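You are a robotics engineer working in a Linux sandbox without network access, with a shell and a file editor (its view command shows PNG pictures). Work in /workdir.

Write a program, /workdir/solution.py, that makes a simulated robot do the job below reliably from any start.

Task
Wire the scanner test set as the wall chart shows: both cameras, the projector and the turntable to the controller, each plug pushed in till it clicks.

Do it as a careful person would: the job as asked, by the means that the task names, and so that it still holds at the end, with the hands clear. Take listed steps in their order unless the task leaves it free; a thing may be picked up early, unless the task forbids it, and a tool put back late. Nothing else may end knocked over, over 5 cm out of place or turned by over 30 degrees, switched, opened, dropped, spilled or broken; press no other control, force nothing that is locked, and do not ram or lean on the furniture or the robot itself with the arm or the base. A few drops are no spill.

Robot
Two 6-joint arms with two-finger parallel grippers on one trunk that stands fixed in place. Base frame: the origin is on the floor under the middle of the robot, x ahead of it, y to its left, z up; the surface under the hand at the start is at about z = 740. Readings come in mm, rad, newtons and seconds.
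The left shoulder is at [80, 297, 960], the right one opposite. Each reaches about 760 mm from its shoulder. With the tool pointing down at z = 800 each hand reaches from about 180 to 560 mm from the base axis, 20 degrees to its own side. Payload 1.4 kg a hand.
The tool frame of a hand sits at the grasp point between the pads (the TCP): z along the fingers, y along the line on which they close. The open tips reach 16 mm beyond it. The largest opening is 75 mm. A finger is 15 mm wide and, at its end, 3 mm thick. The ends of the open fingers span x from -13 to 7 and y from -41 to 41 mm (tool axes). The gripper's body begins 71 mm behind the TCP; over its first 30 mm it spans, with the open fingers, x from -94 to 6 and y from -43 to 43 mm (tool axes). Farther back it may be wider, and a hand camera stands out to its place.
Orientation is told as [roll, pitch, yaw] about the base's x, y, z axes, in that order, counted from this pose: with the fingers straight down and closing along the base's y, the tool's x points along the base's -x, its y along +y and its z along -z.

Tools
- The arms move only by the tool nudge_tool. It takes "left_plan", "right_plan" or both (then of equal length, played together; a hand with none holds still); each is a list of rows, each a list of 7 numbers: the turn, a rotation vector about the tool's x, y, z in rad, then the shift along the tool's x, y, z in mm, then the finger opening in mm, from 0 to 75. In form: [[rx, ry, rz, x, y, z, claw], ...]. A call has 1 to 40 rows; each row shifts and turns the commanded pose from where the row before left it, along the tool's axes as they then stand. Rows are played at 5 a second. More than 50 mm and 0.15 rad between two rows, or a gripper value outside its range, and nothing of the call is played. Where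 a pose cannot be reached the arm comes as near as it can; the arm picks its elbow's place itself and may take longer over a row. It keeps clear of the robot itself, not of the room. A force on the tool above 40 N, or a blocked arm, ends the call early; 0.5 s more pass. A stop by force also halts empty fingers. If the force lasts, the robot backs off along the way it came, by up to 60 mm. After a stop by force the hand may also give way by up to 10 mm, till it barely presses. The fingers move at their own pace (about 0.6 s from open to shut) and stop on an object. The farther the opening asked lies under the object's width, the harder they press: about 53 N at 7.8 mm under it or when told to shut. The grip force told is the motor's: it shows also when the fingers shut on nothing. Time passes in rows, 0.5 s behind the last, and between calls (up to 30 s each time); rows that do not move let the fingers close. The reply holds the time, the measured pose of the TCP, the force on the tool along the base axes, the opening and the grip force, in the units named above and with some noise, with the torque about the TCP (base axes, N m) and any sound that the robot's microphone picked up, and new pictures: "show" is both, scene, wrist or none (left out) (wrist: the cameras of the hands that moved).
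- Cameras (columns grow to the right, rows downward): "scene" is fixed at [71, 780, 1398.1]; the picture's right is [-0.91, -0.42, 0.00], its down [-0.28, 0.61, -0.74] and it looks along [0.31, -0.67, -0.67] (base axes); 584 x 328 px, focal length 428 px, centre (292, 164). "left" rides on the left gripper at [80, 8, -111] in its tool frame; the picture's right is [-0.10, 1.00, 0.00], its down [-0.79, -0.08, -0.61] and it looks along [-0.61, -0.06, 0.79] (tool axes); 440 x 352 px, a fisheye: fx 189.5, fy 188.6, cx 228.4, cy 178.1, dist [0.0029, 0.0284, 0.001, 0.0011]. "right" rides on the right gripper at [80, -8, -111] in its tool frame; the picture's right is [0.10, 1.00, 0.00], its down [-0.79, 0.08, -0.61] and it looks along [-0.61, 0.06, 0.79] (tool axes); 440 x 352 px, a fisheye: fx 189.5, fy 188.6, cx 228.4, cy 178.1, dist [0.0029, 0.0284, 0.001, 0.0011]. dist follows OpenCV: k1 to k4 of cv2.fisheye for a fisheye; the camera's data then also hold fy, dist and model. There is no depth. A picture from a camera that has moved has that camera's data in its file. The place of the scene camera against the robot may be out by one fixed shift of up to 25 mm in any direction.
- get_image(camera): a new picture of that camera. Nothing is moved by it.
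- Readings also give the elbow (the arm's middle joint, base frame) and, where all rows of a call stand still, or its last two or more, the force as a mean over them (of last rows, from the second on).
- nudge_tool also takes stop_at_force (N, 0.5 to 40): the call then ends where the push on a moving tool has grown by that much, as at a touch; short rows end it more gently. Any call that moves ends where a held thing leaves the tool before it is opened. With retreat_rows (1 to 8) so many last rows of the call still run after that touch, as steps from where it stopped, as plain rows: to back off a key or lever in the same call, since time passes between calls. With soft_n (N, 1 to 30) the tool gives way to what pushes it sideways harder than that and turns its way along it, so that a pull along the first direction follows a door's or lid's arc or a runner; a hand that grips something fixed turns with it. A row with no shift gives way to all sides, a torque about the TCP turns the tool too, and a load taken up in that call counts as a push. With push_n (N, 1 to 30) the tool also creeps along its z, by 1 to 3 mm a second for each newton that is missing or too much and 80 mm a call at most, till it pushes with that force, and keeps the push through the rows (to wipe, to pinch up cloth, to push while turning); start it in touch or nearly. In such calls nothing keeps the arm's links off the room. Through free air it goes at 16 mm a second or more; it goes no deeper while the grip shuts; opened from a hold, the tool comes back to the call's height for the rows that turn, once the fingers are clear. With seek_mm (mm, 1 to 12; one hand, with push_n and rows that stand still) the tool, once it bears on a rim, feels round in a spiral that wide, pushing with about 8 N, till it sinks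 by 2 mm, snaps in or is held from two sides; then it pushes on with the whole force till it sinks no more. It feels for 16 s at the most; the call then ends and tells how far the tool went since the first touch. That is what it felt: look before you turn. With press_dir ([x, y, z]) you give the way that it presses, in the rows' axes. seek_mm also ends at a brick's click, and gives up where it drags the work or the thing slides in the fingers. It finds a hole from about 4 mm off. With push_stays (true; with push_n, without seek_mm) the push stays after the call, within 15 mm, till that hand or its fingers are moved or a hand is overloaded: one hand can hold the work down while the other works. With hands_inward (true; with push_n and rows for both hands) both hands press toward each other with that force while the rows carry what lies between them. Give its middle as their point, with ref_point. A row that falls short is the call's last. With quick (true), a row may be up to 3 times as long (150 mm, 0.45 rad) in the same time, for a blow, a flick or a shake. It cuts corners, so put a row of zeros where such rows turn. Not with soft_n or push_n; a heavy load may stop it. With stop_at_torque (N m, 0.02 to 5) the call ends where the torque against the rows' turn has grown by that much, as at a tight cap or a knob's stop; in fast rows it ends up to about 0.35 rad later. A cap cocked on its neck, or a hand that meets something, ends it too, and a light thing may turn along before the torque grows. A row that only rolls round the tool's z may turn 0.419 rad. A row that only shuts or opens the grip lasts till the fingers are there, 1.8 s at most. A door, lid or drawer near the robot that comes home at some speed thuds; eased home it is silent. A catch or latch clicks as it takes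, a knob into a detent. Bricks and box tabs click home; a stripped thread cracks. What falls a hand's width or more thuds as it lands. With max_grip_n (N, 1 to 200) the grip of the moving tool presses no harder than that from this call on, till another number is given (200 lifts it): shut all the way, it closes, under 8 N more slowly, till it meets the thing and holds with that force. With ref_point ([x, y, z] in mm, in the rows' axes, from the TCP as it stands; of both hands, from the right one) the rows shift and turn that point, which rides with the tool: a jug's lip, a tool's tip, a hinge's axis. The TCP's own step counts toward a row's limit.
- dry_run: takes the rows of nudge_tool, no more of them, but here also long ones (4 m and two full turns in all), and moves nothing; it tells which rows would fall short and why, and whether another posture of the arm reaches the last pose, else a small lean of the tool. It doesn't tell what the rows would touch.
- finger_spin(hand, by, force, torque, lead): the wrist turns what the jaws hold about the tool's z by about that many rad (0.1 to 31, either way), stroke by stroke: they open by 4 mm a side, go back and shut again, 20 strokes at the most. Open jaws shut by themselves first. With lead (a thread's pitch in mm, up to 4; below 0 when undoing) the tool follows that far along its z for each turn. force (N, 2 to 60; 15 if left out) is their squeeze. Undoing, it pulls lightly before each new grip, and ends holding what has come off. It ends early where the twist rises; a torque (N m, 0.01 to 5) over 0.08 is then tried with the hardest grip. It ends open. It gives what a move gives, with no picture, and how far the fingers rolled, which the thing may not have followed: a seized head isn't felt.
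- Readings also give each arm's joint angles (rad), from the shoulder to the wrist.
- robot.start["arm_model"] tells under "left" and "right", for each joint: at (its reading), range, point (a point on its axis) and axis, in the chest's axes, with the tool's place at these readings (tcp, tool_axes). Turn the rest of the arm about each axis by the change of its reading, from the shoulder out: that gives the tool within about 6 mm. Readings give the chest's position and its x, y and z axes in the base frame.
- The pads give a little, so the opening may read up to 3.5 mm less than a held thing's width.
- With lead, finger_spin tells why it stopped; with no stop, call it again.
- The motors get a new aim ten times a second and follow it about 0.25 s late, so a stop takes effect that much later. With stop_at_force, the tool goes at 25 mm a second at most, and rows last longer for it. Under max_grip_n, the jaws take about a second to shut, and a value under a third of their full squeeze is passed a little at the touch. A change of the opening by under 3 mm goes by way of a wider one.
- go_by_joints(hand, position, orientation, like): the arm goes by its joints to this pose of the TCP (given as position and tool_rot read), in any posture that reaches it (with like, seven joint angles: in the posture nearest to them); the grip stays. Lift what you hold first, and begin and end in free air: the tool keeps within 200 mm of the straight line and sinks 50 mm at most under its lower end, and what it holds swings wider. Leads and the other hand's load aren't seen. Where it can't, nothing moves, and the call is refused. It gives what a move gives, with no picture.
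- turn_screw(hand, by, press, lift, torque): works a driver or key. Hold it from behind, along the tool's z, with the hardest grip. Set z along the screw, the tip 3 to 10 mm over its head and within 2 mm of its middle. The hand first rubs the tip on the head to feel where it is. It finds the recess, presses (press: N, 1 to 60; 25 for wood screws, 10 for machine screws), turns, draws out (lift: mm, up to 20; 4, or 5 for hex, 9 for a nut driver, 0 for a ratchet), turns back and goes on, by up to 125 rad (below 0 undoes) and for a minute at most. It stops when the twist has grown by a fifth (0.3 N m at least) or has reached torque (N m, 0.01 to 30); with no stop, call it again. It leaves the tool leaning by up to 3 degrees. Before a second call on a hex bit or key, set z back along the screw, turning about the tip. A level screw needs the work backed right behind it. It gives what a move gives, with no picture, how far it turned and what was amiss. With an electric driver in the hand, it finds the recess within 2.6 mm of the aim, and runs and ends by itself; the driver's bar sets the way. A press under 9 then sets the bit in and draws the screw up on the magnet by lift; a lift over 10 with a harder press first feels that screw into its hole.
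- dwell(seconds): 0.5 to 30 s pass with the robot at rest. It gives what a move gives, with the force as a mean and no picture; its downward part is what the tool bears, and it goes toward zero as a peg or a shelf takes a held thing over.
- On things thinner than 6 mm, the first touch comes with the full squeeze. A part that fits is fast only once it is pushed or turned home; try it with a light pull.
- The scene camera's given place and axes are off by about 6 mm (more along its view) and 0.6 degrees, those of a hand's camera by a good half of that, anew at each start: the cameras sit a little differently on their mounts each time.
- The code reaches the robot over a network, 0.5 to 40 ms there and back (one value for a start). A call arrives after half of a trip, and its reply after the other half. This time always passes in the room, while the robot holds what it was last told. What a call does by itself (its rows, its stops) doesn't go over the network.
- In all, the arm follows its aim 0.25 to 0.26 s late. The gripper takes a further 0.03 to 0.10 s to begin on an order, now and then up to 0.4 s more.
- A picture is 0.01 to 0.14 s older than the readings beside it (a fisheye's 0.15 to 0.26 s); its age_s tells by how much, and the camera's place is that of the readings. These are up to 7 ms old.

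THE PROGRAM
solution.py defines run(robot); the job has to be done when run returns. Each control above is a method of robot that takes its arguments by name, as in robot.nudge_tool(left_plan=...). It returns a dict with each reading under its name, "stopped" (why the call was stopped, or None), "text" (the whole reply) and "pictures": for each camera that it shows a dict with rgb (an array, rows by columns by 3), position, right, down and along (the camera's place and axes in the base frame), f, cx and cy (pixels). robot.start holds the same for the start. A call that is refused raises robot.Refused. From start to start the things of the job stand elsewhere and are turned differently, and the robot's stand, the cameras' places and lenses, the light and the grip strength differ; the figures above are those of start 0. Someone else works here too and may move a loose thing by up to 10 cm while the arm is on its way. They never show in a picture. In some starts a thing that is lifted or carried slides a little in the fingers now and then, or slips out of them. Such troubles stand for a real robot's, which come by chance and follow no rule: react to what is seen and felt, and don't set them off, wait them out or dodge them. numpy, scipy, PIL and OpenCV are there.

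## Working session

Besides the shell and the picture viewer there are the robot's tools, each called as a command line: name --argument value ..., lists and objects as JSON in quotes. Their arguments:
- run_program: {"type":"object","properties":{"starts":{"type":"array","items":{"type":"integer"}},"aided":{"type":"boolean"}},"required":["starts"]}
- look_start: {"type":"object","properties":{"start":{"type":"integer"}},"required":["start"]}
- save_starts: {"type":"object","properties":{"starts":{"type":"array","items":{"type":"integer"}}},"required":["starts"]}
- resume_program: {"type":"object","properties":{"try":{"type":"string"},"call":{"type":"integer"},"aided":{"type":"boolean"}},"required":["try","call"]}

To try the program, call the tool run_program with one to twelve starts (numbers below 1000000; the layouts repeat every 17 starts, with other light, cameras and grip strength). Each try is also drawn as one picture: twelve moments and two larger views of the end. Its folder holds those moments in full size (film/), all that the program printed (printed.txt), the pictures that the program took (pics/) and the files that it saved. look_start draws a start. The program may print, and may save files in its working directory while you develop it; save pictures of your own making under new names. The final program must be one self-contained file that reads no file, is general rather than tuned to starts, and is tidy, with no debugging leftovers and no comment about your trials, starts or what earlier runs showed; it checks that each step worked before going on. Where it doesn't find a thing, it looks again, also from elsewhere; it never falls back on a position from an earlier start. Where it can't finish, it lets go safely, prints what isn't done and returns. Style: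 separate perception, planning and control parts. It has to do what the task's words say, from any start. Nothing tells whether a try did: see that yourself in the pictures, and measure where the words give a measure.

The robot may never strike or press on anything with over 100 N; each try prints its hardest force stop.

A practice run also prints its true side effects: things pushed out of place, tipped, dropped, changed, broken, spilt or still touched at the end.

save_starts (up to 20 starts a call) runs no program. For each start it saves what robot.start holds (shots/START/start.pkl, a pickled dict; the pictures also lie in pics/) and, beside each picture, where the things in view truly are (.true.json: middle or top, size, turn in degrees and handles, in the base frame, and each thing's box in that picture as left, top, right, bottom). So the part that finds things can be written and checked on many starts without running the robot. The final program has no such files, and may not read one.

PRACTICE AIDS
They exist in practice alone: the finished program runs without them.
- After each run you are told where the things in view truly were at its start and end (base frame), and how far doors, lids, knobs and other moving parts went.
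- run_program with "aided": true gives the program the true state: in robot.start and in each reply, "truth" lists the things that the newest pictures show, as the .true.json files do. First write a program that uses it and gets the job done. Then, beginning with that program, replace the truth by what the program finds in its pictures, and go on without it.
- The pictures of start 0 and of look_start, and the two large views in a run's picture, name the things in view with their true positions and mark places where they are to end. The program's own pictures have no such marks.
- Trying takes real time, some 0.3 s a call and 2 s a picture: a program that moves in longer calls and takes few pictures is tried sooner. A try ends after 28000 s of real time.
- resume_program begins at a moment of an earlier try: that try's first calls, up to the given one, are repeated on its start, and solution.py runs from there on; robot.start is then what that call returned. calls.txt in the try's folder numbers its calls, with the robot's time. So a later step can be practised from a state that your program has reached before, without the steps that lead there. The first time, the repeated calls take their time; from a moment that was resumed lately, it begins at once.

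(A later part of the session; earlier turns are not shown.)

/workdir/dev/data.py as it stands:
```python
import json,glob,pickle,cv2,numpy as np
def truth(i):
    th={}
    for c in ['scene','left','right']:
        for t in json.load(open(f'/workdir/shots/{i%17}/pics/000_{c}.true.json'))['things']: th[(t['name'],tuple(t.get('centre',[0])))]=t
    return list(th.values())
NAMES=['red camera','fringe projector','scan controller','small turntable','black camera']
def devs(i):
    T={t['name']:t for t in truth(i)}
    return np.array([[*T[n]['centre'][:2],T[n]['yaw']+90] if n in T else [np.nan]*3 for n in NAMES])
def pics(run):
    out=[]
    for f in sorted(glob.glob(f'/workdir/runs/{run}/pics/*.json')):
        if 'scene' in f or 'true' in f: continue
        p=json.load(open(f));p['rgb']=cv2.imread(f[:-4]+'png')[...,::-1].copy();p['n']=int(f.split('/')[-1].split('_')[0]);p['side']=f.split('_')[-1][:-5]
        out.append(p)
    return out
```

```bash
cd /workdir && cat src/60_hand.py; ls runs/025_start78 | head -40; cat mk.sh
```

```text
# ============================================================================
# Control
# ============================================================================

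# Against friction and load, a joint's aim has to be JOINT_SAG off its goal, and JOINT_LAG beyond it (rad).
JOINT_SAG = np.array([0, 7, -4, -1.5, 1.5, 0]) / 1000
JOINT_LAG = np.array([10, -7, 16, 18.5, 17.5, 16]) / 1000
SHOULDER_SAG, SHOULDER_LAG = -2.5e-5, 7.5e-5                # more of both for each mm of reach
JOINT_SLACK = np.array([1.0, 1.0, 1.0, 1.5, 2, 4]) / 1000   # rad that are not worth a correction
JOINT_PLAY = np.array([3, 0, 0, 1, 2.5, 2.5]) / 1000        # rad by which a driving motor is ahead of its link
PLAY_LEAD = np.array([3, 10, 10, 9, 7, 6.5]) / 1000         # rad of lead that take this play up
JOINT_STIFFNESS = np.array([80, 80, 80, 9, 9, 9]) * 1000.0  # N mm per rad


def interpolate(start, end, step, turn=0.07):
    twist = twist_between(start, end)
    count = int(max(np.linalg.norm(twist[:3]) / step, np.linalg.norm(twist[3:]) / turn)) + 1
    return list(moved(start, np.arange(1, count + 1)[:, None] / count * twist))


class Hand:
    """Moves one arm to true poses, leading each joint by the lag that friction and load cause."""

    def __init__(self, robot, side, model):
        self.robot, self.side, self.model = robot, side, model
        self.trim = np.eye(4)
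        self.opening = 75.0
        self.aim = None
        self.clicked = False
        self._read(robot.start)

    def _read(self, reply):
        chain = self.model.chain
        joints = np.array(reply[self.side + "_joint angles"])[chain.used]
        turn = Rotation.from_euler("xyz", reply[self.side + "_tool_rot"]).as_rotvec()
        tool, jacobian = chain.forward_with_jacobian(joints)
        miss = twist_between(tool, pose(reply[self.side + "_position"], turn) @ TOOL_DOWN)
        weight = 0.0006 / np.array([0.15] * 3 + [0.001] * 3)
        system = np.vstack([jacobian * weight[:, None], np.eye(6)])
        motors = joints + np.linalg.lstsq(system, np.r_[miss * weight, np.zeros(6)], rcond=None)[0]
        self.cut_short = bool(reply["stopped"]) or "out of reach" in reply["text"]
        if self.aim is None or self.cut_short:
            self.aim = motors
        self.joints = motors - JOINT_PLAY * np.tanh((self.aim - motors) / PLAY_LEAD)
        self.width = reply[self.side + "_width"]
        self.force = np.array(reply[self.side + "_contact_force"])  # DEV
        self.reply = reply
        self._listen(reply)

    def _listen(self, reply):
        self.clicked |= any(sound in str(reply.get("heard")) for sound in ("snap", "click"))

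    @property
    def tool(self):
        return self.trim @ self.model.tool(self.joints)

    def joints_for(self, tool, near=None):
        return self.model.joints_for(inverse(self.trim) @ tool, self.joints if near is None else near)

    def _rows(self, tools):
        """Rows that take the commanded pose through these poses."""
        steps = inverse([self.model.chain.forward(self.aim), *tools[:-1]]) @ np.array(tools)
        return [[*turn_of(step).tolist(), *step[:3, 3].tolist(), float(self.opening)] for step in steps]

    def reaches(self, *tools):
        """Whether the arm can go through these poses, with room to spare for leading its joints."""
        chain, joints, aims = self.model.chain, self.joints, []
        for tool in (*route(self.tool, tools[0]), *tools[1:], pose((-15, 0, -8)) @ tools[-1]):
            joints = self.joints_for(tool, joints)
            if chain.margin(joints) < 0.06 or distance(self.trim @ self.model.tool(joints), tool) > 1:
                return False
            aims.append(chain.forward(joints))
        return "fall short" not in self.robot.dry_run(**{self.side + "_plan": self._rows(aims)})["text"]

    def play(self, aims):
        """Sends joint aims as rows. Tells whether all were played."""
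        chain = self.model.chain
        aims = np.clip(aims, chain.limits[:, 0] + 0.02, chain.limits[:, 1] - 0.02)
        tools = [chain.forward(self.aim)]
        for aim in aims:
            tools += interpolate(tools[-1], chain.forward(aim), 48, 0.14)
        rows, self.aim = self._rows(tools[1:]), aims[-1]
        for first in range(0, len(rows), 40):
            self._read(self.robot.nudge_tool(**{self.side + "_plan": rows[first:first + 40]}))
            if self.cut_short:
                return False
        return True

    def anchor(self):
        """Sends the aim as an absolute pose: rows are steps, and where they start is unsure after a stop."""
        chain, like = self.model.chain, np.zeros(7)
        tool, like[chain.used] = chain.forward(self.aim), self.aim
        angles = Rotation.from_matrix((tool @ TOOL_DOWN)[:3, :3]).as_euler("xyz")
        with contextlib.suppress(self.robot.Refused):
            self._read(self.robot.go_by_joints(hand=self.side, position=tool[:3, 3].tolist(),
                                               orientation=angles.tolist(), like=like.tolist()))

    def _led(self, joints, heading=0.0):
        """The aim that takes the joints there, going in these directions (1, -1, or 0 for staying)."""
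        chain = self.model.chain
        reach = np.linalg.norm(chain.forward(joints)[:2, 3] - chain.points[0, :2]) * np.eye(6)[1]
        return joints + JOINT_SAG + SHOULDER_SAG * reach + (JOINT_LAG + SHOULDER_LAG * reach) * heading

    def _aims(self, path):
        """The aims for joint positions, each joint led in the direction in which it has to go."""
        aims, heading, at = [], np.zeros(6), self.joints.copy()
        for joints in path:
            going = abs(joints - at) > JOINT_SLACK
            heading[going], at[going] = np.sign(joints - at)[going], joints[going]
            aims.append(self._led(joints, heading))
        return np.array(aims)

    def follow(self, path, extra=0.0):
        return self.play(self._aims([*path, path[-1]]) + extra)

    def move(self, *waypoints, step=20):
        """Goes through poses in straight lines, at most `step` mm a row, and slows down at the end."""
        path, last = [self.joints], self.tool
        for waypoint in waypoints:
            for tool in interpolate(last, waypoint, step):
                path.append(self.joints_for(tool, path[-1]))
            last = waypoint
        return self.follow([*path[1:-1], 0.3 * path[-2] + 0.7 * path[-1], path[-1]])

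    def settle(self, goal, tolerance):
        """Closes in on a pose nearby, to a tolerance along the base axes; a joint that fell short is led more."""
        extra = 0.0
        for _ in range(3):
            if (abs(twist_between(self.tool, goal)[:3]) < tolerance).all():
                return
            joints = self.joints_for(goal)
            miss = joints - self.joints
            short = miss * (self.aim - self._led(self.joints)) > 0
            extra = np.clip(extra + 0.8 * miss, -0.015, 0.015) * short
            self.follow([joints], extra)

    def press(self, goal, force, point, extra=0.0):
        """Aims so far beyond a pose that the soft joints make a point of the tool push with this force."""
        tool, jacobian = self.model.chain.forward_with_jacobian(self.joints + self.model.error[:6])
        bend = jacobian.T @ np.r_[force, np.cross(tool[:3, :3] @ point, force)] / JOINT_STIFFNESS
        return self.play(self._aims([self.joints_for(goal)]) + bend + extra)

    def relax(self):
        """Takes away all push, staying in place."""
        self.play(np.linspace(self.aim, self._led(self.joints), 5)[1:])

    def grip(self, opening):
        self.opening = opening
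        self.play([self._led(self.joints)] * 3)

    def picture(self):
        reply = self.robot.get_image(camera=self.side)
        self._listen(reply)
        return reply["pictures"][self.side]["rgb"]

    def view(self):
        model = self.model
        return View(self.picture() * model.white_balance, model.lens, self.tool @ model.mount, model.mask(self.width))


calls.txt
film
film.png
log.txt
moves.pkl
pics
printed.txt
solution.py
start.pkl
state106.gz
state138.gz
state168.gz
state201.gz
state231.gz
state258.gz
state288.gz
state325.gz
state327.gz
state335.gz
state337.gz
state44.gz
state71.gz
state77.gz
views.pkl
#!/bin/bash
cd /workdir
if [ "$1" = final ]; then cat src/*.py | grep -v '# DEV$' > solution.py
else cat src/*.py dev/hook.py > solution.py; if [ -n "$1" ]; then echo "RESUME=('$1',$2)"; else echo "RESUME=None"; fi >> solution.py; fi
python -m py_compile solution.py
```

```bash
cd /workdir && grep -n -E '==|SETBACK|locate|lay at|grey|red|green' runs/025_start78/log.txt | cut -c1-220 | awk '!seen[$0]++' | head -70
```

```text
9:green [(0.93, '390,-319,-1'), (0.93, '333,402,-4'), (0.86, '325,70,-3'), (0.83, '388,14,-0')]
10:grey [(0.82, '364,275,-4'), (0.8, '357,140,-7'), (0.56, '322,-683,-73')]
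11:red [(0.91, '391,-38,-13'), (0.9, '358,-171,-16')]
15:== grey plug for LIGHT on the controller 357,140,-7 call 44
17:   locate 357,140,-7 [(0.94, '353,141,-4'), (0.92, '363,278,-7')]
39:== grey plug for LIGHT on the projector 363,278,-7 call 71
41:   locate 363,278,-7 [(0.81, '391,320,-160')]
42:   SETBACK it lies out of reach
43:== grey plug for LIGHT on the projector 391,320,-160 call 77
44:   SETBACK it lies out of reach
45:== grey plug for LIGHT on the projector 391,320,-160 call 77
46:   SETBACK it lies out of reach
47:== grey plug for LIGHT on the projector 391,320,-160 call 77
48:   SETBACK it lies out of reach
49:== grey plug for LIGHT on the projector 391,320,-160 call 77
50:   SETBACK it lies out of reach
51:== green plug for CAM B on the controller 388,14,-0 call 77
53:   locate 388,14,-0 [(0.91, '386,17,1'), (0.87, '321,73,-3'), (0.51, '390,-316,-27')]
76:== green plug for CAM B on the black camera 390,-319,-1 call 106
78:   locate 390,-319,-1 [(0.89, '390,-311,-19')]
80:   locate 390,-311,-19 [(0.96, '390,-312,-17')]
101:== red plug for DRIVE on the controller 391,-38,-13 call 138
103:   locate 391,-38,-13 [(0.86, '388,-34,-13'), (0.81, '357,-167,-13')]
127:== red plug for DRIVE on the turntable 357,-167,-13 call 168
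129:   locate 357,-167,-13 [(0.76, '363,-161,-42')]
131:   locate 363,-161,-42 [(0.9, '363,-161,-42')]
155:== green plug for CAM A on the controller 321,73,-3 call 201
157:   locate 321,73,-3 [(0.94, '321,74,-2')]
159:   lay at 367,104,1 grasp pitch 10
165:== green plug for CAM A on the controller 370,103,1 call 231
167:   locate 370,103,1 [(0.92, '367,103,7')]
189:== green plug for CAM A on the red camera 333,402,-4 call 258
191:   locate 333,402,-4 [(0.93, '328,406,-1')]
193:   locate 328,406,-1 [(0.93, '328,405,-2')]
195:   lay at 352,405,1 grasp pitch 20
201:== green plug for CAM A on the red camera 352,405,0 call 288
203:   locate 352,405,0 [(0.94, '351,407,-2')]
225:   seated? CAM A red camera 0.89 [-0.6, 0.1, 0.1, -0.0, -0.2, -0.9]
229:   seated? CAM A red camera 0.72 [-1.1, 0.2, 0.3, -0.1, 0.1, -0.5]
235:== grey plug for LIGHT on the projector 391,320,-160 call 325
236:   SETBACK it lies out of reach
237:== grey plug for LIGHT on the projector 391,320,-160 call 327
238:   SETBACK it lies out of reach
239:== grey plug for LIGHT on the projector 391,320,-160 call 327
240:   SETBACK it lies out of reach
241:== grey plug for LIGHT on the projector 391,320,-160 call 327
242:   SETBACK it lies out of reach
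243:== grey plug for LIGHT on the projector 391,320,-160 call 327
244:   SETBACK it lies out of reach
248:   seated? CAM A red camera 0.76 [-1.1, 0.3, 0.4, -0.2, -0.0, -0.4]
254:== grey plug for LIGHT on the projector 391,320,-160 call 335
255:   SETBACK it lies out of reach
256:== grey plug for LIGHT on the projector 391,320,-160 call 337
257:   SETBACK it lies out of reach
258:== grey plug for LIGHT on the projector 391,320,-160 call 337
259:   SETBACK it lies out of reach
260:== grey plug for LIGHT on the projector 391,320,-160 call 337
261:   SETBACK it lies out of reach
262:== grey plug for LIGHT on the projector 391,320,-160 call 337
263:   SETBACK it lies out of reach
267:   seated? CAM A red camera 0.76 [-1.0, 0.2, 0.3, -0.1, 0.1, -0.3]
```

View /workdir/runs/025_start78/film.png

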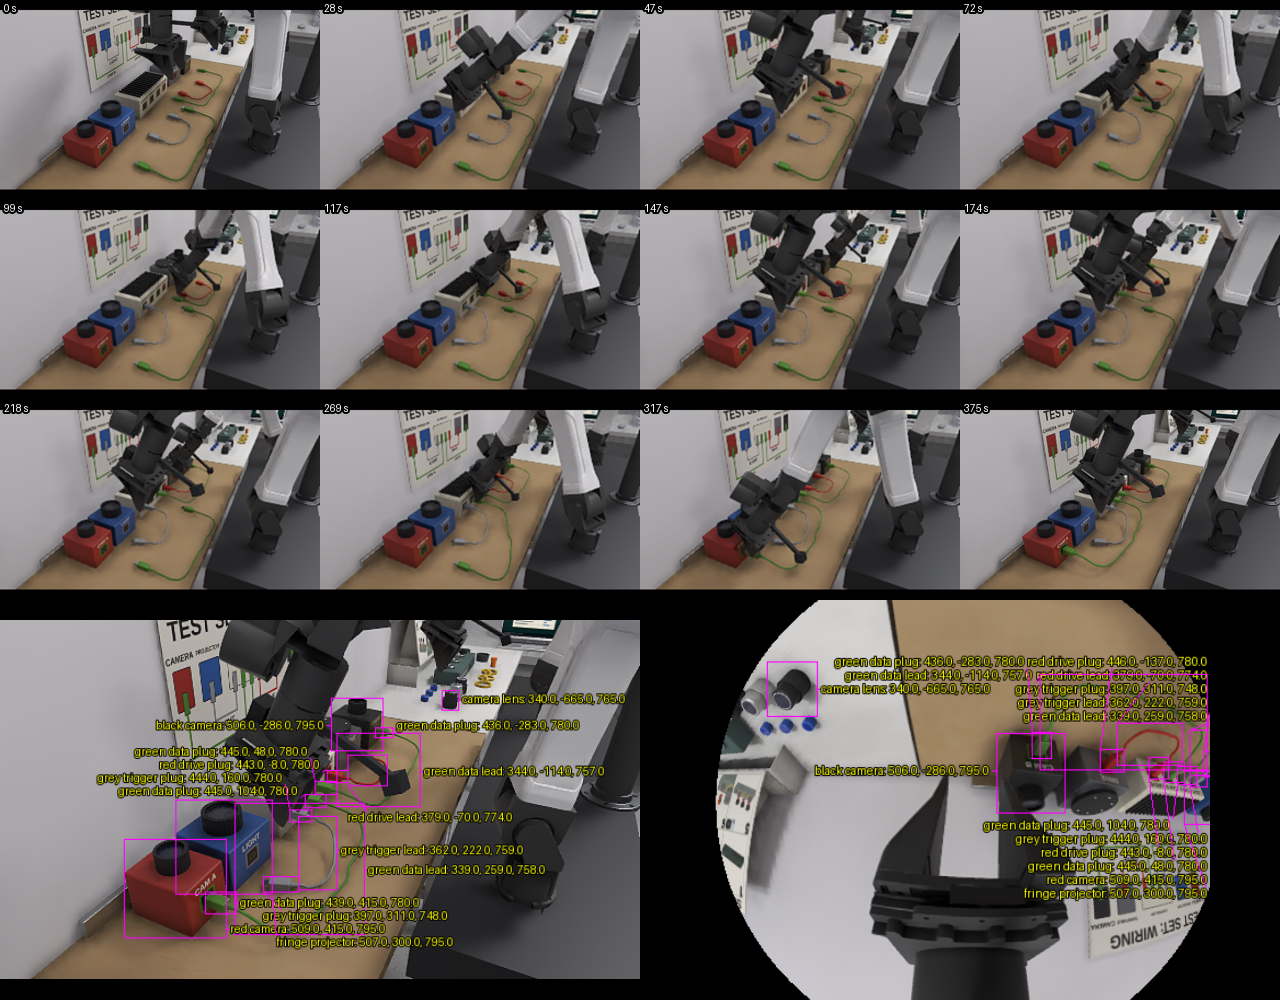

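```bash
cd /workdir && cat src/45_plugs.py; sed -n 36,42p runs/025_start78/log.txt | cut -c1-250; cat dev/v4.py; cat dev/lib.py
```

```text
Sighting = collections.namedtuple("Sighting", "score frame")

PLUG_SCORE_LIMIT = 0.5
LYING_Z = BENCH_Z + PLUG_HALF[2]
BOOT_BOX = np.array([(-60, -7, -7), (-10, 7, 7)])
LEVEL = (3, 3, 0.05, 0.002, 0.002, 0.1)     # how far a plug may be from a first guess, in its own axes
NEARLY_LEVEL = (3, 3, 0.6, 0.05, 0.02, 0.1)
FIRMLY_HELD = (0.7, 1, 2, 1, 0.008, 1)
LOOSELY_HELD = (3, 1, 4, 1, 0.25, 1)


def fit_plug(view, kind, expected, spread):
    """Fits a plug's outline. `spread` is how far it may be from `expected`, as a twist in its own axes."""
    frame = expected
    own_axes = np.kron(np.eye(2), expected[:3, :3].T) / np.array(spread)[:, None]
    information = own_axes.T @ own_axes
    for reach in (3, 3, 2, 2, 1.5):
        matches = view.match_edges(kind.edges, frame, reach)
        misses, jacobian, _ = matches.linearise(view, frame)
        weights = kind.edges.weight[matches.index] * robust_weights(misses, reach)
        normal = information + jacobian.T @ (jacobian * weights[:, None])
        gradient = jacobian.T @ (weights * misses) + information @ twist_between(frame, expected)
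        frame = moved(frame, np.linalg.solve(normal, gradient))
    return frame, (abs(misses) < 0.6).sum() / max(matches.sought, 20)


def overlap(frame, other):
    along, across, _ = abs(carry(inverse(frame), other[:3, 3]))
    return along < 42 and across < 16


def distinct(sightings):
    kept = []
    for sighting in sorted(sightings, key=lambda sighting: -sighting.score):
        if not any(overlap(better.frame, sighting.frame) for better in kept):
            kept.append(sighting)
    return kept


def outline_scores(view, likeness, kind, near, frames):
    """For poses close to `near`: how well the plug's colour fills the plug's outline and ends there (-1 to 1)."""
    eye = carry(inverse(near), view.camera[:3, 3])

    def beside(box, points):
        return points[~behind_box(eye, eye + 3 * (points - eye), np.eye(4), box)]

    points, outward, visible = (values[::2] for values in kind.edges.seen_from(eye))
    body = np.array([-PLUG_HALF - 1, PLUG_HALF + 1])
    inside = np.vstack([(points - 2 * outward)[visible], beside(body, np.linspace((-20, 0, 0), (-42, 0, -1), 12))])
    outside = np.vstack([beside(BOOT_BOX, (points + 2.5 * outward)[visible]),
                         beside(body, np.linspace((20, 0, 0), (42, 0, -1), 12))])
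    return (view.mean_at(likeness, inside, frames) - view.mean_at(likeness, outside, frames)) / 2


def best_outline(view, likeness, kind, near, *grids):
    """The best of the poses around `near`, for one grid of twists in the plug's axes after the other."""
    for grid in grids:
        frames = near @ pose(grid[:, :3], grid[:, 3:])
        scores = outline_scores(view, likeness, kind, near, frames)
        near = frames[scores.argmax()]
    return Sighting(scores.max(), near)


def find_lying_plugs(view, world, kind):
    """Plugs of one kind that lie on the bench, best first."""
    def in_the_open(places):
        return ~np.any([behind_box(eye, places[:, :3, 3] + (0, 0, 8), device, box + [(-4, -15, 0), (300, 15, 40)])
                        for device, box in world.blockers()], axis=0)

    eye, likeness = view.camera[:3, 3], view.likeness(kind.rgb)
    core = [(x, y, 0) for x in (-14, -5, 5, 14) for y in (-6, 6)]
    around = [(x, y, 0) for x in (-30, -10, 10, 30) for y in (-21, 21)]
    spots = moved(pose((390, eye[1], LYING_Z)), twist_grid(span(180, 4), span(330, 4)))
    spots = spots[view.mean_at(likeness, core[2:6], spots) > 0.3]
    spots = spots[in_the_open(spots)]
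    if not len(spots):
        return []
    frames = (spots[:, None] @ pose(turn=twist_grid(yaw=range(-90, 90, 15))[:, 3:])).reshape(-1, 4, 4)
    scores, found = view.mean_at(likeness, core, frames) - 0.5 * view.mean_at(likeness, around, frames), []
    while len(scores) and scores.max() > 0.6 and len(found) < 20:
        spot = frames[scores.argmax()]
        for heading in (0, np.pi):
            score, frame = best_outline(view, likeness, kind, spot @ pose(turn=(0, 0, heading)),
                                        twist_grid(span(15, 3), span(10, 2.5), yaw=span(30, 10)),
                                        twist_grid(span(6, 2), span(4, 2), yaw=span(20, 5)),
                                        twist_grid(span(2, 1), span(2, 1), yaw=span(6, 2)))
            frame, share = fit_plug(view, kind, frame, LEVEL)
            found.append(Sighting(0.65 * score + 0.35 * share, frame))
        apart = distance(frames, spot) > 17
        frames, scores = frames[apart], scores[apart]
    return distinct(sighting for sighting in found
                    if sighting.score > PLUG_SCORE_LIMIT and in_the_open(sighting.frame[None])[0])


def follow_plug(view, kind, near):
    """A plug at rest that is known to within some millimetres."""
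    score, frame = best_outline(view, view.likeness(kind.rgb), kind, near,
                                twist_grid(span(8, 2), span(6, 2), yaw=span(9, 3)),
                                twist_grid(span(2, 1), span(2, 1), yaw=span(3, 1.5)))
    frame, share = fit_plug(view, kind, frame, NEARLY_LEVEL)
    return Sighting(0.65 * score + 0.35 * share, frame)


def find_socketed_plug(view, kind, seat):
    """A plug that sticks in its socket, all the way or not."""
    score, frame = best_outline(view, view.likeness(kind.rgb), kind, seat, twist_grid(np.arange(-kind.nose, 1)))
    frame, share = fit_plug(view, kind, frame, (4, 0.3, 0.3, 0.01, 0.02, 0.02))
    return Sighting(0.65 * score + 0.35 * share, frame)


def find_held_plug(view, kind, expected):
    """The plug between the fingers, seen from behind; it may have slid or tilted there."""
    def contrast(columns, rows):
        slope = cv2.Sobel(np.sqrt(cv2.GaussianBlur(view.rgb, (0, 0), 0.6)), -1, columns, rows) / 8
        return np.tanh(np.linalg.norm(slope, axis=-1))

    def cross_edge(x, z):
        return [(x, y, z) for y in (-7, -6, -5, -4, 4, 5, 6, 7)]

    front_edge, rear_edges = cross_edge(15.5, 7.9), cross_edge(-15.7, 7.7) + cross_edge(-15.6, -7.9)
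    side_edges = [(x, y, z) for y in (-PLUG_HALF[1], PLUG_HALF[1])
                  for x, z in (*np.linspace((-15, -6), (-15, 6), 8), *np.linspace((-13, 7.3), (13, 7.3), 8))]
    top_face = [(x, y, PLUG_HALF[2]) for x in range(-8, 11, 2) for y in (-4, 4)]
    rear_face = [(-PLUG_HALF[0], y, z) for y in (-7, 7) for z in range(-4, 5)]
    likeness, rows, columns = view.likeness(kind.rgb), contrast(0, 1), contrast(1, 0)
    cues = ((0.35, rows, front_edge), (0.5, rows, rear_edges), (0.5, columns, side_edges),
            (-0.7, rows, top_face), (-0.43, rows, rear_face))
    best = np.zeros(6)
    for grid in (twist_grid(span(12, 3), span(1, 1), span(9, 0.75), pitch=span(30, 2)),
                 twist_grid(span(3, 1), span(1, 0.25), span(1.6, 0.2), pitch=span(2, 0.5))):
        slides = best + grid
        frames = expected @ pose(slides[:, :3], slides[:, 3:])
        scores = sum(weight * view.mean_at(image, points, frames) for weight, image, points in cues)
        scores += 0.45 * outline_scores(view, likeness, kind, expected, frames)
        doubt = np.minimum(((slides / FIRMLY_HELD) ** 2).sum(1), 10 + ((slides / LOOSELY_HELD) ** 2).sum(1))
        best = slides[(scores - 0.006 * doubt).argmax()]
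    return expected @ pose(best[:3], best[3:])


def clutter_at(view, plug, spots):
    """How much of the room needed to lay a plug down and grasp it again is taken by leads, spot by spot."""
    clutter = np.float32(np.max([view.likeness(kind.rgb) for kind in PLUG_TYPES.values()], axis=0) > 0.2)
    corners = view.pixels(carry(plug.frame, list(itertools.product(*plug.kind.box.T))))
    cv2.fillConvexPoly(clutter, cv2.convexHull(np.int32(corners)), 0)
    return view.mean_at(clutter, twist_grid(span(24, 3), span(20, 2.5), (-5,))[:, :3], spots)


def cable_distances(views, kind, frames):
    """The way along the cables from each plug to each other one; bare bench counts many times over."""
    cell = 3.0
    x, y = np.meshgrid(np.arange(130, 540, cell), span(600, cell), indexing="ij")
    points = np.stack([x, y, np.full(x.shape, BENCH_Z + 3)], -1)
    evidence, weights = 0, 1e-9
    for view in views:
        pixels = view.pixels(points)
        weight = (300 / np.linalg.norm(points - view.camera[:3, 3], axis=-1)) ** 8
        evidence = evidence + weight * sample(view.likeness(kind.rgb), pixels)
        weights = weights + weight * sample(view.clear, pixels)
    toll = np.interp(evidence / weights, (-1, -0.2, 0.5), (20, 3, 1)).ravel()
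    index = np.arange(toll.size).reshape(x.shape)
    graph = 0
    for here, there, length in ((index[1:], index[:-1], 1), (index[:, 1:], index[:, :-1], 1),
                                (index[1:, 1:], index[:-1, :-1], 1.41), (index[1:, :-1], index[:-1, 1:], 1.41)):
        here, there = here.ravel(), there.ravel()
        graph = graph + coo_matrix((cell * length * (toll[here] + toll[there]) / 2, (here, there)), (toll.size,) * 2)
    boots = [np.linalg.norm(points - carry(frame, (BOOT_END, 0, 0)), axis=-1).argmin() for frame in frames]
    return dijkstra(graph, directed=False, indices=boots)[:, boots]


   push 11 [11.6, 1.6, 1.8, 0.2, -0.6, 0.4] [-21.3   4.5   5. ] 17.2
  look 13 l True [-0.5, -0.4, -0.8, 0.2, 0.2, 0.1] 485 0.98 [] 0.1s call 71
   seated? LIGHT controller 0.71 [-0.2, -0.1, -0.0, 0.1, -0.2, -0.2]
== grey plug for LIGHT on the projector 363,278,-7 call 71
  look 14 l True [0.8, -0.3, 0.3, -0.0, -0.4, -0.1] 548 0.99 [] 0.1s call 75
   locate 363,278,-7 [(0.81, '391,320,-160')]
   SETBACK it lies out of reach
exec(open('/workdir/dev/lib.py').read())
V=views(sys.argv[1]);I=[int(a) for a in sys.argv[2:]]
for i in I: r=V[i];print(i,r['camera'][:3,3].round(),(r['camera']@inverse(r['mount']))[:3,3].round(),r['joints'].round(2),((r['aim']-r['joints'])*1000).round())
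mont([V[i]['rgb'][::-1,::-1] for i in I],min(3,len(I)),'/workdir/v/a.png',1 if len(I)>2 else 1.4)
import glob as _g
for _f in sorted(_g.glob('/workdir/src/*.py')): exec(compile(open(_f).read(),_f,'exec'))
import sys; sys.path[:0]=['/workdir','/workdir/dev']
from data import *; from mont import mont
np.set_printoptions(suppress=True,linewidth=200)
def readcam(p): return pose_from_axes(p['position'],[p['right'],p['down'],p['along']])
def devpose(d): return pose((d[0],d[1],740),(0,0,np.radians(d[2])))@pose((-54,0,0))
def tw(t): return (np.asarray(t)*[1,1,1,57.3,57.3,57.3]).round(1)
def rel(a,b): return tw(twist_between(np.eye(4),inverse(a)@b))
def pl(f): return '%.0f,%.0f,%.0f'%(f[0,3],f[1,3],57.3*yaw_of(f))
def log(*a): pass
TN=dict(zip(DEVICES,NAMES))
def views(run):
    run=_g.glob(f'/workdir/runs/{run}*')[0];s0=pickle.load(open(run+'/start.pkl','rb'));LL={s:Lens(s0['pictures'][s]) for s in SIDES}
    V=pickle.load(open(run+'/views.pkl','rb'))
    for r in V: r['lens']=LL[r['side']]
    return V
def mkview(r):
    v=View(r['rgb'],r['lens'],r['camera'],np.unpackbits(r['mask']).reshape(352,440));v.rec={};v.placed=r['placed'];return v
def mkworld(r):
    W=World({'left':0,'right':0});W.frames=r['frames'];return W
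def trueplugs(r):
    """true plugs in the filter's gauge"""
    T={t['name']:t for t in r['truth']};a=[];b=[];w=[]
    for n,f in r['frames'].items():
        if TN[n] in T:
            d=T[TN[n]];a.append(devpose([*d['centre'][:2],d['yaw']+90])[:2,3]);b.append(f[:2,3]);w.append(1/np.linalg.norm(f[:3,3]-r['camera'][:3,3])**3)
    if not a: return []
    a=np.array(a)@[1,1j];b=np.array(b)@[1,1j];w=np.array(w)/sum(w);am=w@a;bm=w@b;th=np.angle(((b-bm)*np.conj(a-am)).sum()+1)
    G=pose((bm.real,bm.imag,0),(0,0,th))@pose((-am.real,-am.imag,0));out=[]
    for t in r['truth']:
        if 'plug' in t['name']:
            k=PLUG_TYPES[t['name'].split()[0]]
            out.append((k,G@pose(t['centre'],(0,0,np.radians(t['yaw']+90)))@pose(turn=(0,np.radians(90-t['tilt']),0))@pose(((15-k.nose)/2,0,0))))
    return out
def crop(r,v,p,h=45,gain=1.3,frames=(),kind=None,z=4):
    c=v.pixels(p).round().astype(int).clip(0,[439,351]);im=np.pad(r['rgb'],((h,h),(h,h),(0,0)))[c[1]:c[1]+2*h,c[0]:c[0]+2*h]
    im=cv2.resize((im*gain).clip(0,255).astype(np.uint8),None,fx=z,fy=z,interpolation=cv2.INTER_CUBIC)
    for f,col in zip(frames,((255,255,0),(0,255,255),(255,0,255))):
        l,o,vis=(kind or PLUG_TYPES['grey']).edges.seen_from(carry(inverse(f),v.camera[:3,3]))
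        for q in (v.pixels(carry(f,l[vis]))-c+h+.5)*z: cv2.circle(im,tuple(q.astype(int).tolist()),0,col,-1)
    return im[::-1,::-1]
```

```bash
cd /workdir && cat src/20_models.py src/30_view.py; cat dev/hook.py
```

```text
# ============================================================================
# The test set: shapes, colours and the wiring of the wall chart.
# A device's frame lies at the foot of its front face, x pointing into it.
# A plug's frame lies in the middle of its body, x pointing along its nose.
# ============================================================================

BENCH_Z = 740.0
WALL_RGB = (174, 168, 166)
BENCH_RGB = (150, 121, 88)
SHADED_BENCH_RGB = (118, 96, 70)
PLATE_RGB = (40, 34, 26)
SOCKET_Z = 40.0
FRAME_HALF, FRAME_BAND = (15.3, 14.35), 3.0
DEVICE_HEIGHT, DEVICE_DEPTH, DEVICE_ROUNDING, FOOT_ROUNDING = 80.0, 108.0, 3.0, 1.0
FRAME_RGB = {"green": (72, 98, 36), "grey": (104, 98, 96), "red": (122, 42, 32)}


class Edges:
    """Sample points on a body's edges, with the colour step expected across them."""

    def __init__(self):
        self.rows = []

    def _add(self, start, end, count, *details):
        along = unit(np.subtract(end, start))
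        self.rows += [np.hstack([point, along, *details]) for point in np.linspace(start, end, count)]

    def add_edge(self, start, end, count, face, other, rounding, step=(0, 0, 0), weight=1.0):
        """A rounded edge between the faces with these two normals."""
        self._add(start, end, count, face, other, unit(np.r_[step, 0, 0, 0]), rounding, 0, weight)

    def add_band(self, start, end, count, outward, width, colours, weight=1.0):
        """A painted stripe; `colours` are those inside it, on it and outside it."""
        steps = unit(np.diff(colours, axis=0).ravel())
        self._add(start, end, count, outward, outward, steps, 0, width, weight)

    def close(self):
        rows = np.array(self.rows)
        self.point, self.along, self.face, self.other = np.split(rows[:, :12], 4, axis=1)
        self.steps = rows[:, 12:18].reshape(-1, 2, 3)
        self.rounding, self.band, self.weight = rows[:, 18:].T
        return self

    def seen_from(self, eye):
        """Where the rounded edges appear from `eye`: points, outward directions, visibility."""
        corner = self.face + self.other
        axis = self.point - self.rounding[:, None] * corner
        sight = eye - axis
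        front = (sight * self.face).sum(1) > 0, (sight * self.other).sum(1) > 0
        outline = front[0] ^ front[1]
        outward = unit(np.cross(self.along, sight))
        outward *= np.sign((outward * corner).sum(1))[:, None]
        outward = np.where(outline[:, None], outward, unit(corner))
        painted = self.rounding == 0
        return axis + self.rounding[:, None] * outward, outward, painted | outline


class Device:
    def __init__(self, name, width, rgb, sockets, foot=0.0):
        self.name, self.width, self.rgb, self.sockets, self.foot = name, width, rgb, sockets, foot
        self.box = np.array([[0, -width / 2, 0], [DEVICE_DEPTH, width / 2, DEVICE_HEIGHT]])
        self.edges = self._edges()
        self.patches = self._patches()

    def socket(self, label):
        return pose((0, self.sockets[label][0], SOCKET_Z))

    def _edges(self):
        edges, half = Edges(), self.width / 2
        edges.add_edge((0, 5 - half, self.foot), (0, half - 5, self.foot), int(half / 1.5), (-1, 0, 0),
                       (0, 0, -1), FOOT_ROUNDING, np.subtract(BENCH_RGB, self.rgb), weight=0.6)
        for side in (-1, 1):
            edges.add_edge((0, side * half, 5), (0, side * half, DEVICE_HEIGHT - 6), 22, (-1, 0, 0),
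                           (0, side, 0), DEVICE_ROUNDING, weight=0.6)
        a, b = FRAME_HALF
        for y, colour in self.sockets.values():
            middle, colours = np.array([0, y, SOCKET_Z]), (PLATE_RGB, FRAME_RGB[colour], self.rgb)
            for side in (-1, 1):
                edges.add_band(middle + (0, side * a, 3 - b), middle + (0, side * a, b - 3), 9,
                               (0, side, 0), FRAME_BAND, colours, weight=2)
                edges.add_band(middle + (0, 3 - a, side * b), middle + (0, a - 3, side * b), 11,
                               (0, 0, side), FRAME_BAND, colours, weight=2)
        return edges.close()

    def _patches(self):
        """Points on and around the front face, with their colours, for coarse searches."""
        half, patches = self.width / 2, []
        for y in np.linspace(4 - half, half - 4, int(half / 6)):
            patches += [(0, y, z, *self.rgb) for z in (6, 18, 76)]
            patches += [(-12, y, 0, *SHADED_BENCH_RGB)]
        patches += [(0, y, z, *self.rgb) for y in (4 - half, half - 4) for z in (28, 40, 52, 64)]
        for y, colour in self.sockets.values():
            blurred = np.average([FRAME_RGB[colour], PLATE_RGB, self.rgb], axis=0, weights=(4, 1, 1))
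            for a, b in itertools.product((-1, -.5, 0, .5, 1), repeat=2):
                if max(abs(a), abs(b)) == 1:
                    patches += [(0, y + 15.3 * a, SOCKET_Z + 14.3 * b, *blurred),
                                (0, y + 9.5 * a, SOCKET_Z + 8.5 * b, *PLATE_RGB),
                                (0, y + 21 * a, SOCKET_Z + 19 * b, *self.rgb)]
        return np.array(patches, float)


DEVICES = {device.name: device for device in (
    Device("red camera", 85, (104, 37, 26), {"CAM A": (0, "green")}, 1.4),
    Device("projector", 110, (45, 60, 96), {"LIGHT": (0, "grey")}, 1.35),
    Device("controller", 240, (142, 131, 113), {"LIGHT": (84, "grey"), "CAM A": (28, "green"),
                                                "CAM B": (-28, "green"), "DRIVE": (-84, "red")}, 2.85),
    Device("turntable", 110, (73, 66, 63), {"DRIVE": (0, "red")}, 0.9),
    Device("black camera", 85, (38, 33, 26), {"CAM B": (0, "green")}, 1.5))}

PLUG_HALF = np.array([16.0, 9.0, 8.0])
PLUG_ROUNDING = 1.0
BOOT_END = -31.0


class PlugType:
    def __init__(self, colour, rgb, nose):
        self.colour, self.rgb, self.nose = colour, rgb, nose
        self.tip = pose((PLUG_HALF[0] + nose, 0, 0))
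        self.box = np.array([(BOOT_END, -11, -10), (PLUG_HALF[0] + nose, 11, 10)])
        self.edges = self._edges()

    def _edges(self):
        edges, axes = Edges(), np.eye(3)
        for along in range(3):
            reach = axes[along] * (PLUG_HALF[along] - 2.5)
            for a, b in itertools.product((-1, 1), repeat=2):
                face, other = a * axes[along - 1], b * axes[along - 2]
                middle = (face + other) * PLUG_HALF
                edges.add_edge(middle - reach, middle + reach, int(PLUG_HALF[along]) + 2, face, other,
                               PLUG_ROUNDING)
        return edges.close()


PLUG_TYPES = {kind.colour: kind for kind in (
    PlugType("green", (82, 124, 50), 12.0),
    PlugType("grey", (128, 123, 121), 8.0),
    PlugType("red", (152, 48, 42), 9.0))}

# The wall chart: each lead's label and colour, and the device that it joins to the controller.
WIRING = (("LIGHT", "grey", "projector"), ("DRIVE", "red", "turntable"),
          ("CAM A", "green", "red camera"), ("CAM B", "green", "black camera"))


# ============================================================================
# Perception
# ============================================================================

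LENS_RADIUS = 208           # px; the fisheye's picture is black beyond it
FINGER_TIP = (4.0, 14.5)    # tool x and z of the finger corner that the camera sees
UNSEEN_COST = 0.15
WORST_COST = 0.25


def colour_features(rgb):
    """Two colour ratios and a little brightness, so that shade changes them only slightly."""
    logs = np.log(np.asarray(rgb, np.float32) + 25)
    ratios = 0.5 * np.tanh(2 * (logs[..., ::2] - logs[..., 1:2]))
    return np.concatenate([ratios, 0.35 * logs.mean(-1, keepdims=True)], -1)


def sample(image, pixels, method=cv2.INTER_LINEAR):
    flat = pixels.reshape(-1, 2).astype(np.float32)
    padded = np.zeros((len(flat) // 512 + 1, 512, 2), np.float32)
    padded.reshape(-1, 2)[:len(flat)] = flat
    values = cv2.remap(image, padded, None, method).reshape(padded.size // 2, -1)[:len(flat)]
    return values.reshape(pixels.shape[:-1] + image.shape[2:])


def disc(radius):
    return cv2.getStructuringElement(cv2.MORPH_ELLIPSE, (2 * radius + 1,) * 2)


class Lens:
    def __init__(self, picture):
        self.focal = np.array([picture["f"], picture["fy"]])
        self.centre = np.array([picture["cx"], picture["cy"]])
        self.dist = [float(k) for k in picture["dist"]]
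        rows, columns = np.indices(picture["rgb"].shape[:2])
        self.lit = np.hypot(columns - self.centre[0], rows - self.centre[1]) < LENS_RADIUS

    def project(self, points):
        radius = np.hypot(points[..., 0], points[..., 1]) + 1e-9
        angle = np.minimum(np.arctan2(radius, points[..., 2]), 1.7)
        a2, (k1, k2, k3, k4) = angle * angle, self.dist
        scale = angle * (1 + a2 * (k1 + a2 * (k2 + a2 * (k3 + a2 * k4)))) / radius
        return points[..., :2] * scale[..., None] * self.focal + self.centre


def gripper_outline(rgb, lens):
    """Mask of the dark gripper against the bare wall, and the pixels of its two tips."""
    grey = cv2.GaussianBlur(rgb.astype(np.float32).mean(2), (0, 0), 0.6)
    level = np.percentile(grey[lens.lit], [5, 60]).mean()
    fine = cv2.resize(np.where(lens.lit, grey, 255), None, fx=4, fy=4, interpolation=cv2.INTER_CUBIC)
    dark = cv2.morphologyEx((fine < level).astype(np.uint8), cv2.MORPH_OPEN, disc(7))
    _, labels, stats, _ = cv2.connectedComponentsWithStats(dark)
    gripper = labels == 1 + stats[1:, cv2.CC_STAT_AREA].argmax()
    pixels = (np.argwhere(gripper)[:, ::-1] - 1.5) / 4
    ends = pixels[pixels[:, 1] < pixels[:, 1].min() + 16]
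    first = ends[:, 0] < (ends[:, 0].min() + ends[:, 0].max()) / 2
    tips = [end[end[:, 1] < end[:, 1].min() + 2].mean(0) for end in (ends[first], ends[~first])]
    return gripper[2::4, 2::4], np.array(tips)


def behind_box(eye, points, frame, box):
    """Which points are hidden from `eye` by a box (two corners in `frame`)."""
    local = inverse(frame)
    eye = carry(local, eye)
    hits = (box[:, None, :] - eye) / (carry(local, points) - eye + 1e-9)
    near, far = hits.min(0).max(1), hits.max(0).min(1)
    return (near < far) & (near < 1) & (far > 0)


class View:
    """A hand camera's picture, with the best estimate of the camera's pose."""

    def __init__(self, rgb, lens, camera, gripper_mask):
        self.lens, self.camera = lens, camera
        self.placed = False     # whether the devices in the picture confirm that pose
        hidden = cv2.dilate(gripper_mask.astype(np.uint8), disc(3)) > 0
        self.clear = (lens.lit & ~hidden).astype(np.float32)
        self.rgb = rgb.astype(np.float32)
        self.rgb *= BENCH_RGB / self._bench_colour()
        self.features = colour_features(cv2.GaussianBlur(self.rgb, (0, 0), 0.7))

    def _bench_colour(self):
        """The wooden bench top serves as the reference for brightness and colour cast."""
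        colours = cv2.blur(self.rgb, (3, 3))[self.clear > 0]
        red, blue = colour_features(colours)[:, :2].T
        wood = (red > 0.03) & (red < 0.33) & (blue < -0.14) & (blue > -0.4) & (colours[:, 1] > 50)
        return np.median(colours[wood], axis=0) if wood.sum() > 500 else np.float32(BENCH_RGB)

    def pixels(self, points):
        return self.lens.project(carry(inverse(self.camera), points))

    def _projections(self, points, in_camera):
        points = np.float32(points)
        for chunk in np.array_split(np.float32(in_camera), len(in_camera) // 1000 + 1):
            yield self.lens.project(points @ chunk[:, :3, :3].transpose(0, 2, 1) + chunk[:, None, :3, 3])

    def costs(self, patches, in_camera):
        """How badly coloured points match the picture, for each of many poses in the camera's axes."""
        wanted, out = colour_features(patches[:, 3:]), []
        for pixels in self._projections(patches[:, :3], in_camera):
            miss = np.minimum(np.linalg.norm(sample(self.features, pixels) - wanted, axis=-1), WORST_COST)
            out.append(UNSEEN_COST + ((miss - UNSEEN_COST) * sample(self.clear, pixels)).mean(1))
        return np.concatenate(out)

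    def likeness(self, rgb):
        """Image that is 1 where the picture has this colour, -1 where it has another, 0 where it is blind."""
        wanted, bench = colour_features([rgb, BENCH_RGB])[:, :2]
        miss = np.linalg.norm(self.features[..., :2] - wanted, axis=-1) / np.linalg.norm(bench - wanted)
        bright = np.clip(5 * self.rgb.mean(-1) / np.mean(rgb) - 1.2, 0, 1)
        return np.float32((2 * np.clip(1.5 - 2 * miss, 0, 1) * bright - 1) * self.clear)

    def mean_at(self, image, points, frames):
        """An image's mean over the points of a body, for each of many poses of the body."""
        return np.concatenate([sample(image, pixels).mean(1)
                               for pixels in self._projections(points, inverse(self.camera) @ frames)])

    def match_edges(self, edges, frame, reach, blockers=()):
        """Looks for a body's edges within `reach` pixels of where they are expected."""
        eye = self.camera[:3, 3]
        local, outward, visible = edges.seen_from(carry(inverse(frame), eye))
        points = carry(frame, local)
        pixels = self.pixels(points)
        tangent = self.pixels(carry(frame, local + 0.1 * edges.along)) - pixels
        normal = unit(tangent[:, ::-1] * (-1, 1))
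        scale = ((self.pixels(carry(frame, local + 0.1 * outward)) - pixels) * normal).sum(1) * 10
        normal *= np.sign(scale)[:, None]
        visible = visible & (abs(scale) > 0.3) & (sample(self.clear, pixels) > 0.99)
        for blocker in blockers:
            visible &= ~behind_box(eye, points, *blocker)
        index = np.flatnonzero(visible)
        pixels, normal, scale = pixels[index], normal[index], abs(scale[index])
        steps, beside = edges.steps[index], unit(tangent[index])[:, None, None]

        offsets = span(reach + 0.5, 0.25)
        flanks = (edges.band[index] * scale)[:, None] * (-0.5, 0.5)
        lines = pixels[:, None, None] + (flanks[..., None] + offsets)[..., None] * normal[:, None, None]
        profile = sum(sample(self.rgb, lines + k * beside, cv2.INTER_CUBIC) for k in (-1, 0, 1)) / 3
        slope, offsets = profile[:, :, 4:] - profile[:, :, :-4], offsets[2:-2]
        strength = np.where(steps.any((1, 2))[:, None], np.einsum("nfsc,nfc->ns", slope, steps),
                            np.linalg.norm(slope[:, 0], axis=2))
        rows = np.arange(len(index))
        peak = (strength * (1 - 0.3 * (offsets / reach) ** 2)).argmax(1)
        top = strength[rows, peak]
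        crest = np.maximum(strength - 0.6 * top[:, None], 0) * (abs(offsets - offsets[peak, None]) < 1.3)
        shift = (crest * offsets).sum(1) / (crest.sum(1) + 1e-9)
        found = (top > 4) & (peak > 0) & (peak < len(offsets) - 1)
        level = (pixels * normal).sum(1) + shift
        return Matches(index[found], local[index][found], normal[found], level[found], len(index))


class Matches:
    """Edge points of one body and the picture lines (normal . pixel = level) they were found on."""

    def __init__(self, index, local, normal, level, sought):
        self.index, self.local, self.normal, self.level, self.sought = index, local, normal, level, sought

    def linearise(self, view, frame):
        """Misses in pixels, and their change with a twist of the body and of the camera."""
        points = carry(frame, self.local)
        level = (view.pixels(points) * self.normal).sum(1)
        slope = np.stack([(view.pixels(points + step) * self.normal).sum(1) - level
                          for step in np.eye(3) * 0.01], 1) * 100
        body = np.c_[slope, np.cross(points - frame[:3, 3], slope)]
        camera = -np.c_[slope, np.cross(points - view.camera[:3, 3], slope)]
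        return self.level - level, body, camera



import pickle, time, traceback, builtins, sys, copy
np.set_printoptions(suppress=True,linewidth=200)
_f=open('log.txt','w'); VIEWS=[]; CALLS=[0]; TRUTH={}; MOVES=[]; T0=time.time()
def log(*a): builtins.print(*a,file=_f,flush=True)
def tw(t): return (np.asarray(t)*[1,1,1,57.3,57.3,57.3]).round(1).tolist()
def rel(a,b): return tw(twist_between(np.eye(4),inverse(a)@b))
def pl(f): return '%.0f,%.0f,%.0f'%(f[0,3],f[1,3],57.3*yaw_of(f))
TN=dict(zip(DEVICES,['red camera','fringe projector','scan controller','small turntable','black camera']))
def true_tip(plug,frame):
    try:
        d=TRUTH[TN[plug.device]];S=pose((*d['centre'][:2],740),(0,0,np.radians(d['yaw']+90)))@pose((-54,0,0))@DEVICES[plug.device].socket(plug.label)
        t=min([t for t in TRUTH['last'] if 'plug' in t['name'] and plug.kind.colour in t['name']],key=lambda t:np.linalg.norm(t['centre']-frame[:3,3]))
        P=pose(t['centre'],(0,0,np.radians(t['yaw']+90)))@pose(turn=(0,np.radians(90-t['tilt']),0))@pose(((15-plug.kind.nose)/2,0,0))
        return rel(S,P@plug.kind.tip)
    except Exception: return None
class Spy:
    def __init__(s,r): s.r=r;s.start=r.start;s.Refused=r.Refused
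    def __getattr__(s,n):
        def f(**k):
            CALLS[0]+=1
            try: r=getattr(s.r,n)(**k)
            except s.Refused as e: log('   !! refused',CALLS[0],n,e);raise
            if r.get('truth') and n=='get_image': TRUTH.update({t['name']:t for t in r['truth']});TRUTH['last']=r['truth']
            if r.get('stopped') or r.get('heard'): log('   !!',CALLS[0],r.get('stopped'),r.get('heard'))
            if n in('nudge_tool','go_by_joints'):
                x=[l for l in r['text'].split('\n') if l.strip() and l.split(':')[0] not in r]
                if x: log('   ?? text',CALLS[0],x)
                x=[q for q in r if not q.startswith(('left_','right_','chest','left joints','right joints')) and q not in('text','pictures','time_s','truth','stopped','heard','taken','stops so far') and not q.startswith('stopped in')]
                if x: log('   ??',CALLS[0],{q:r[q] for q in x})
            return r
        return f
_look=Cell.look
def look(self,h,*a,**k):
    c0=h.tool@h.model.mount;t=time.process_time();v=_look(self,h,*a,**k)
    log('  look',len(VIEWS),h.side[0],v.placed,tw(twist_between(c0,v.camera)),v.fit.hits,round(v.fit.share,2),v.fit.lost,'%.1fs'%(time.process_time()-t),'call',CALLS[0])
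    VIEWS.append(dict(side=h.side,rgb=v.rgb.clip(0,255).astype(np.uint8),camera=v.camera,c0=c0,placed=v.placed,mount=h.model.mount,frames=dict(self.world.frames),width=h.width,mask=np.packbits(h.model.mask(h.width)),joints=h.joints,aim=h.aim,truth=TRUTH.get('last'),call=CALLS[0],error=h.model.error,seated=[(p.device,p.label) for p in self.plugs if p.seated]));v.rec=VIEWS[-1]
    return v
Cell.look=look
_follow=Hand.follow
def follow(self,path,*a,**k):
    q0=self.joints;r=_follow(self,path,*a,**k);MOVES.append(dict(side=self.side,q0=q0,path=np.array(path),aim=self.aim,q=self.joints,free=not a,call=CALLS[0]));return r
Hand.follow=follow
_anchor=Hand.anchor
def anchor(self):
    t=self.tool;_anchor(self)
    if distance(t,self.tool)>2.5: log('   anchor moved',CALLS[0],tw(twist_between(t,self.tool)))
Hand.anchor=anchor
def checkpoint(job):
    S=dict(world={k:v for k,v in job.world.__dict__.items() if k in('covariance','frames','postures')},arms={s:{k:v for k,v in a.__dict__.items() if k in('mount','masks','error','white_balance')} for s,a in job.world.arms.items()},
      hands={s:{k:v for k,v in h.__dict__.items() if k in('trim','opening','aim','joints','width')} for s,h in job.hands.items()},plugs=[{**{k:v for k,v in p.__dict__.items() if k!='retry_offsets'},'kind':p.kind.colour} for p in job.plugs])
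    import gzip;pickle.dump(S,gzip.open('state%d.gz'%CALLS[0],'wb',1))
_run=run
def run(robot):
    spy=Spy(robot)
    try:
        if RESUME:
            import gzip;S=pickle.load(gzip.open('/workdir/runs/%s/state%d.gz'%RESUME));spy.start=pickle.load(open('/workdir/runs/%s/start.pkl'%RESUME[0],'rb'));CALLS[0]=RESUME[1]
        pickle.dump(dict(spy.start),open('start.pkl','wb'))
        if RESUME:
            job=Cell(spy);job.world.__dict__.update(S['world'])
            for s in SIDES: job.world.arms[s].__dict__.update(S['arms'][s]);job.hands[s].__dict__.update(S['hands'][s])
            for d in S['plugs']:
                p=Plug(PLUG_TYPES[d.pop('kind')],d['frame'],d['device'],d['label']);p.__dict__.update(d);job.plugs.append(p)
            job.wire();job.park(*SIDES)
        else: _run(spy)
    except Exception: log(traceback.format_exc()[-900:]);builtins.print('EXC')
    log('real',round(time.time()-T0),'cpu',round(time.process_time()))
    pickle.dump(VIEWS,open('views.pkl','wb'));pickle.dump(MOVES,open('moves.pkl','wb'))
```

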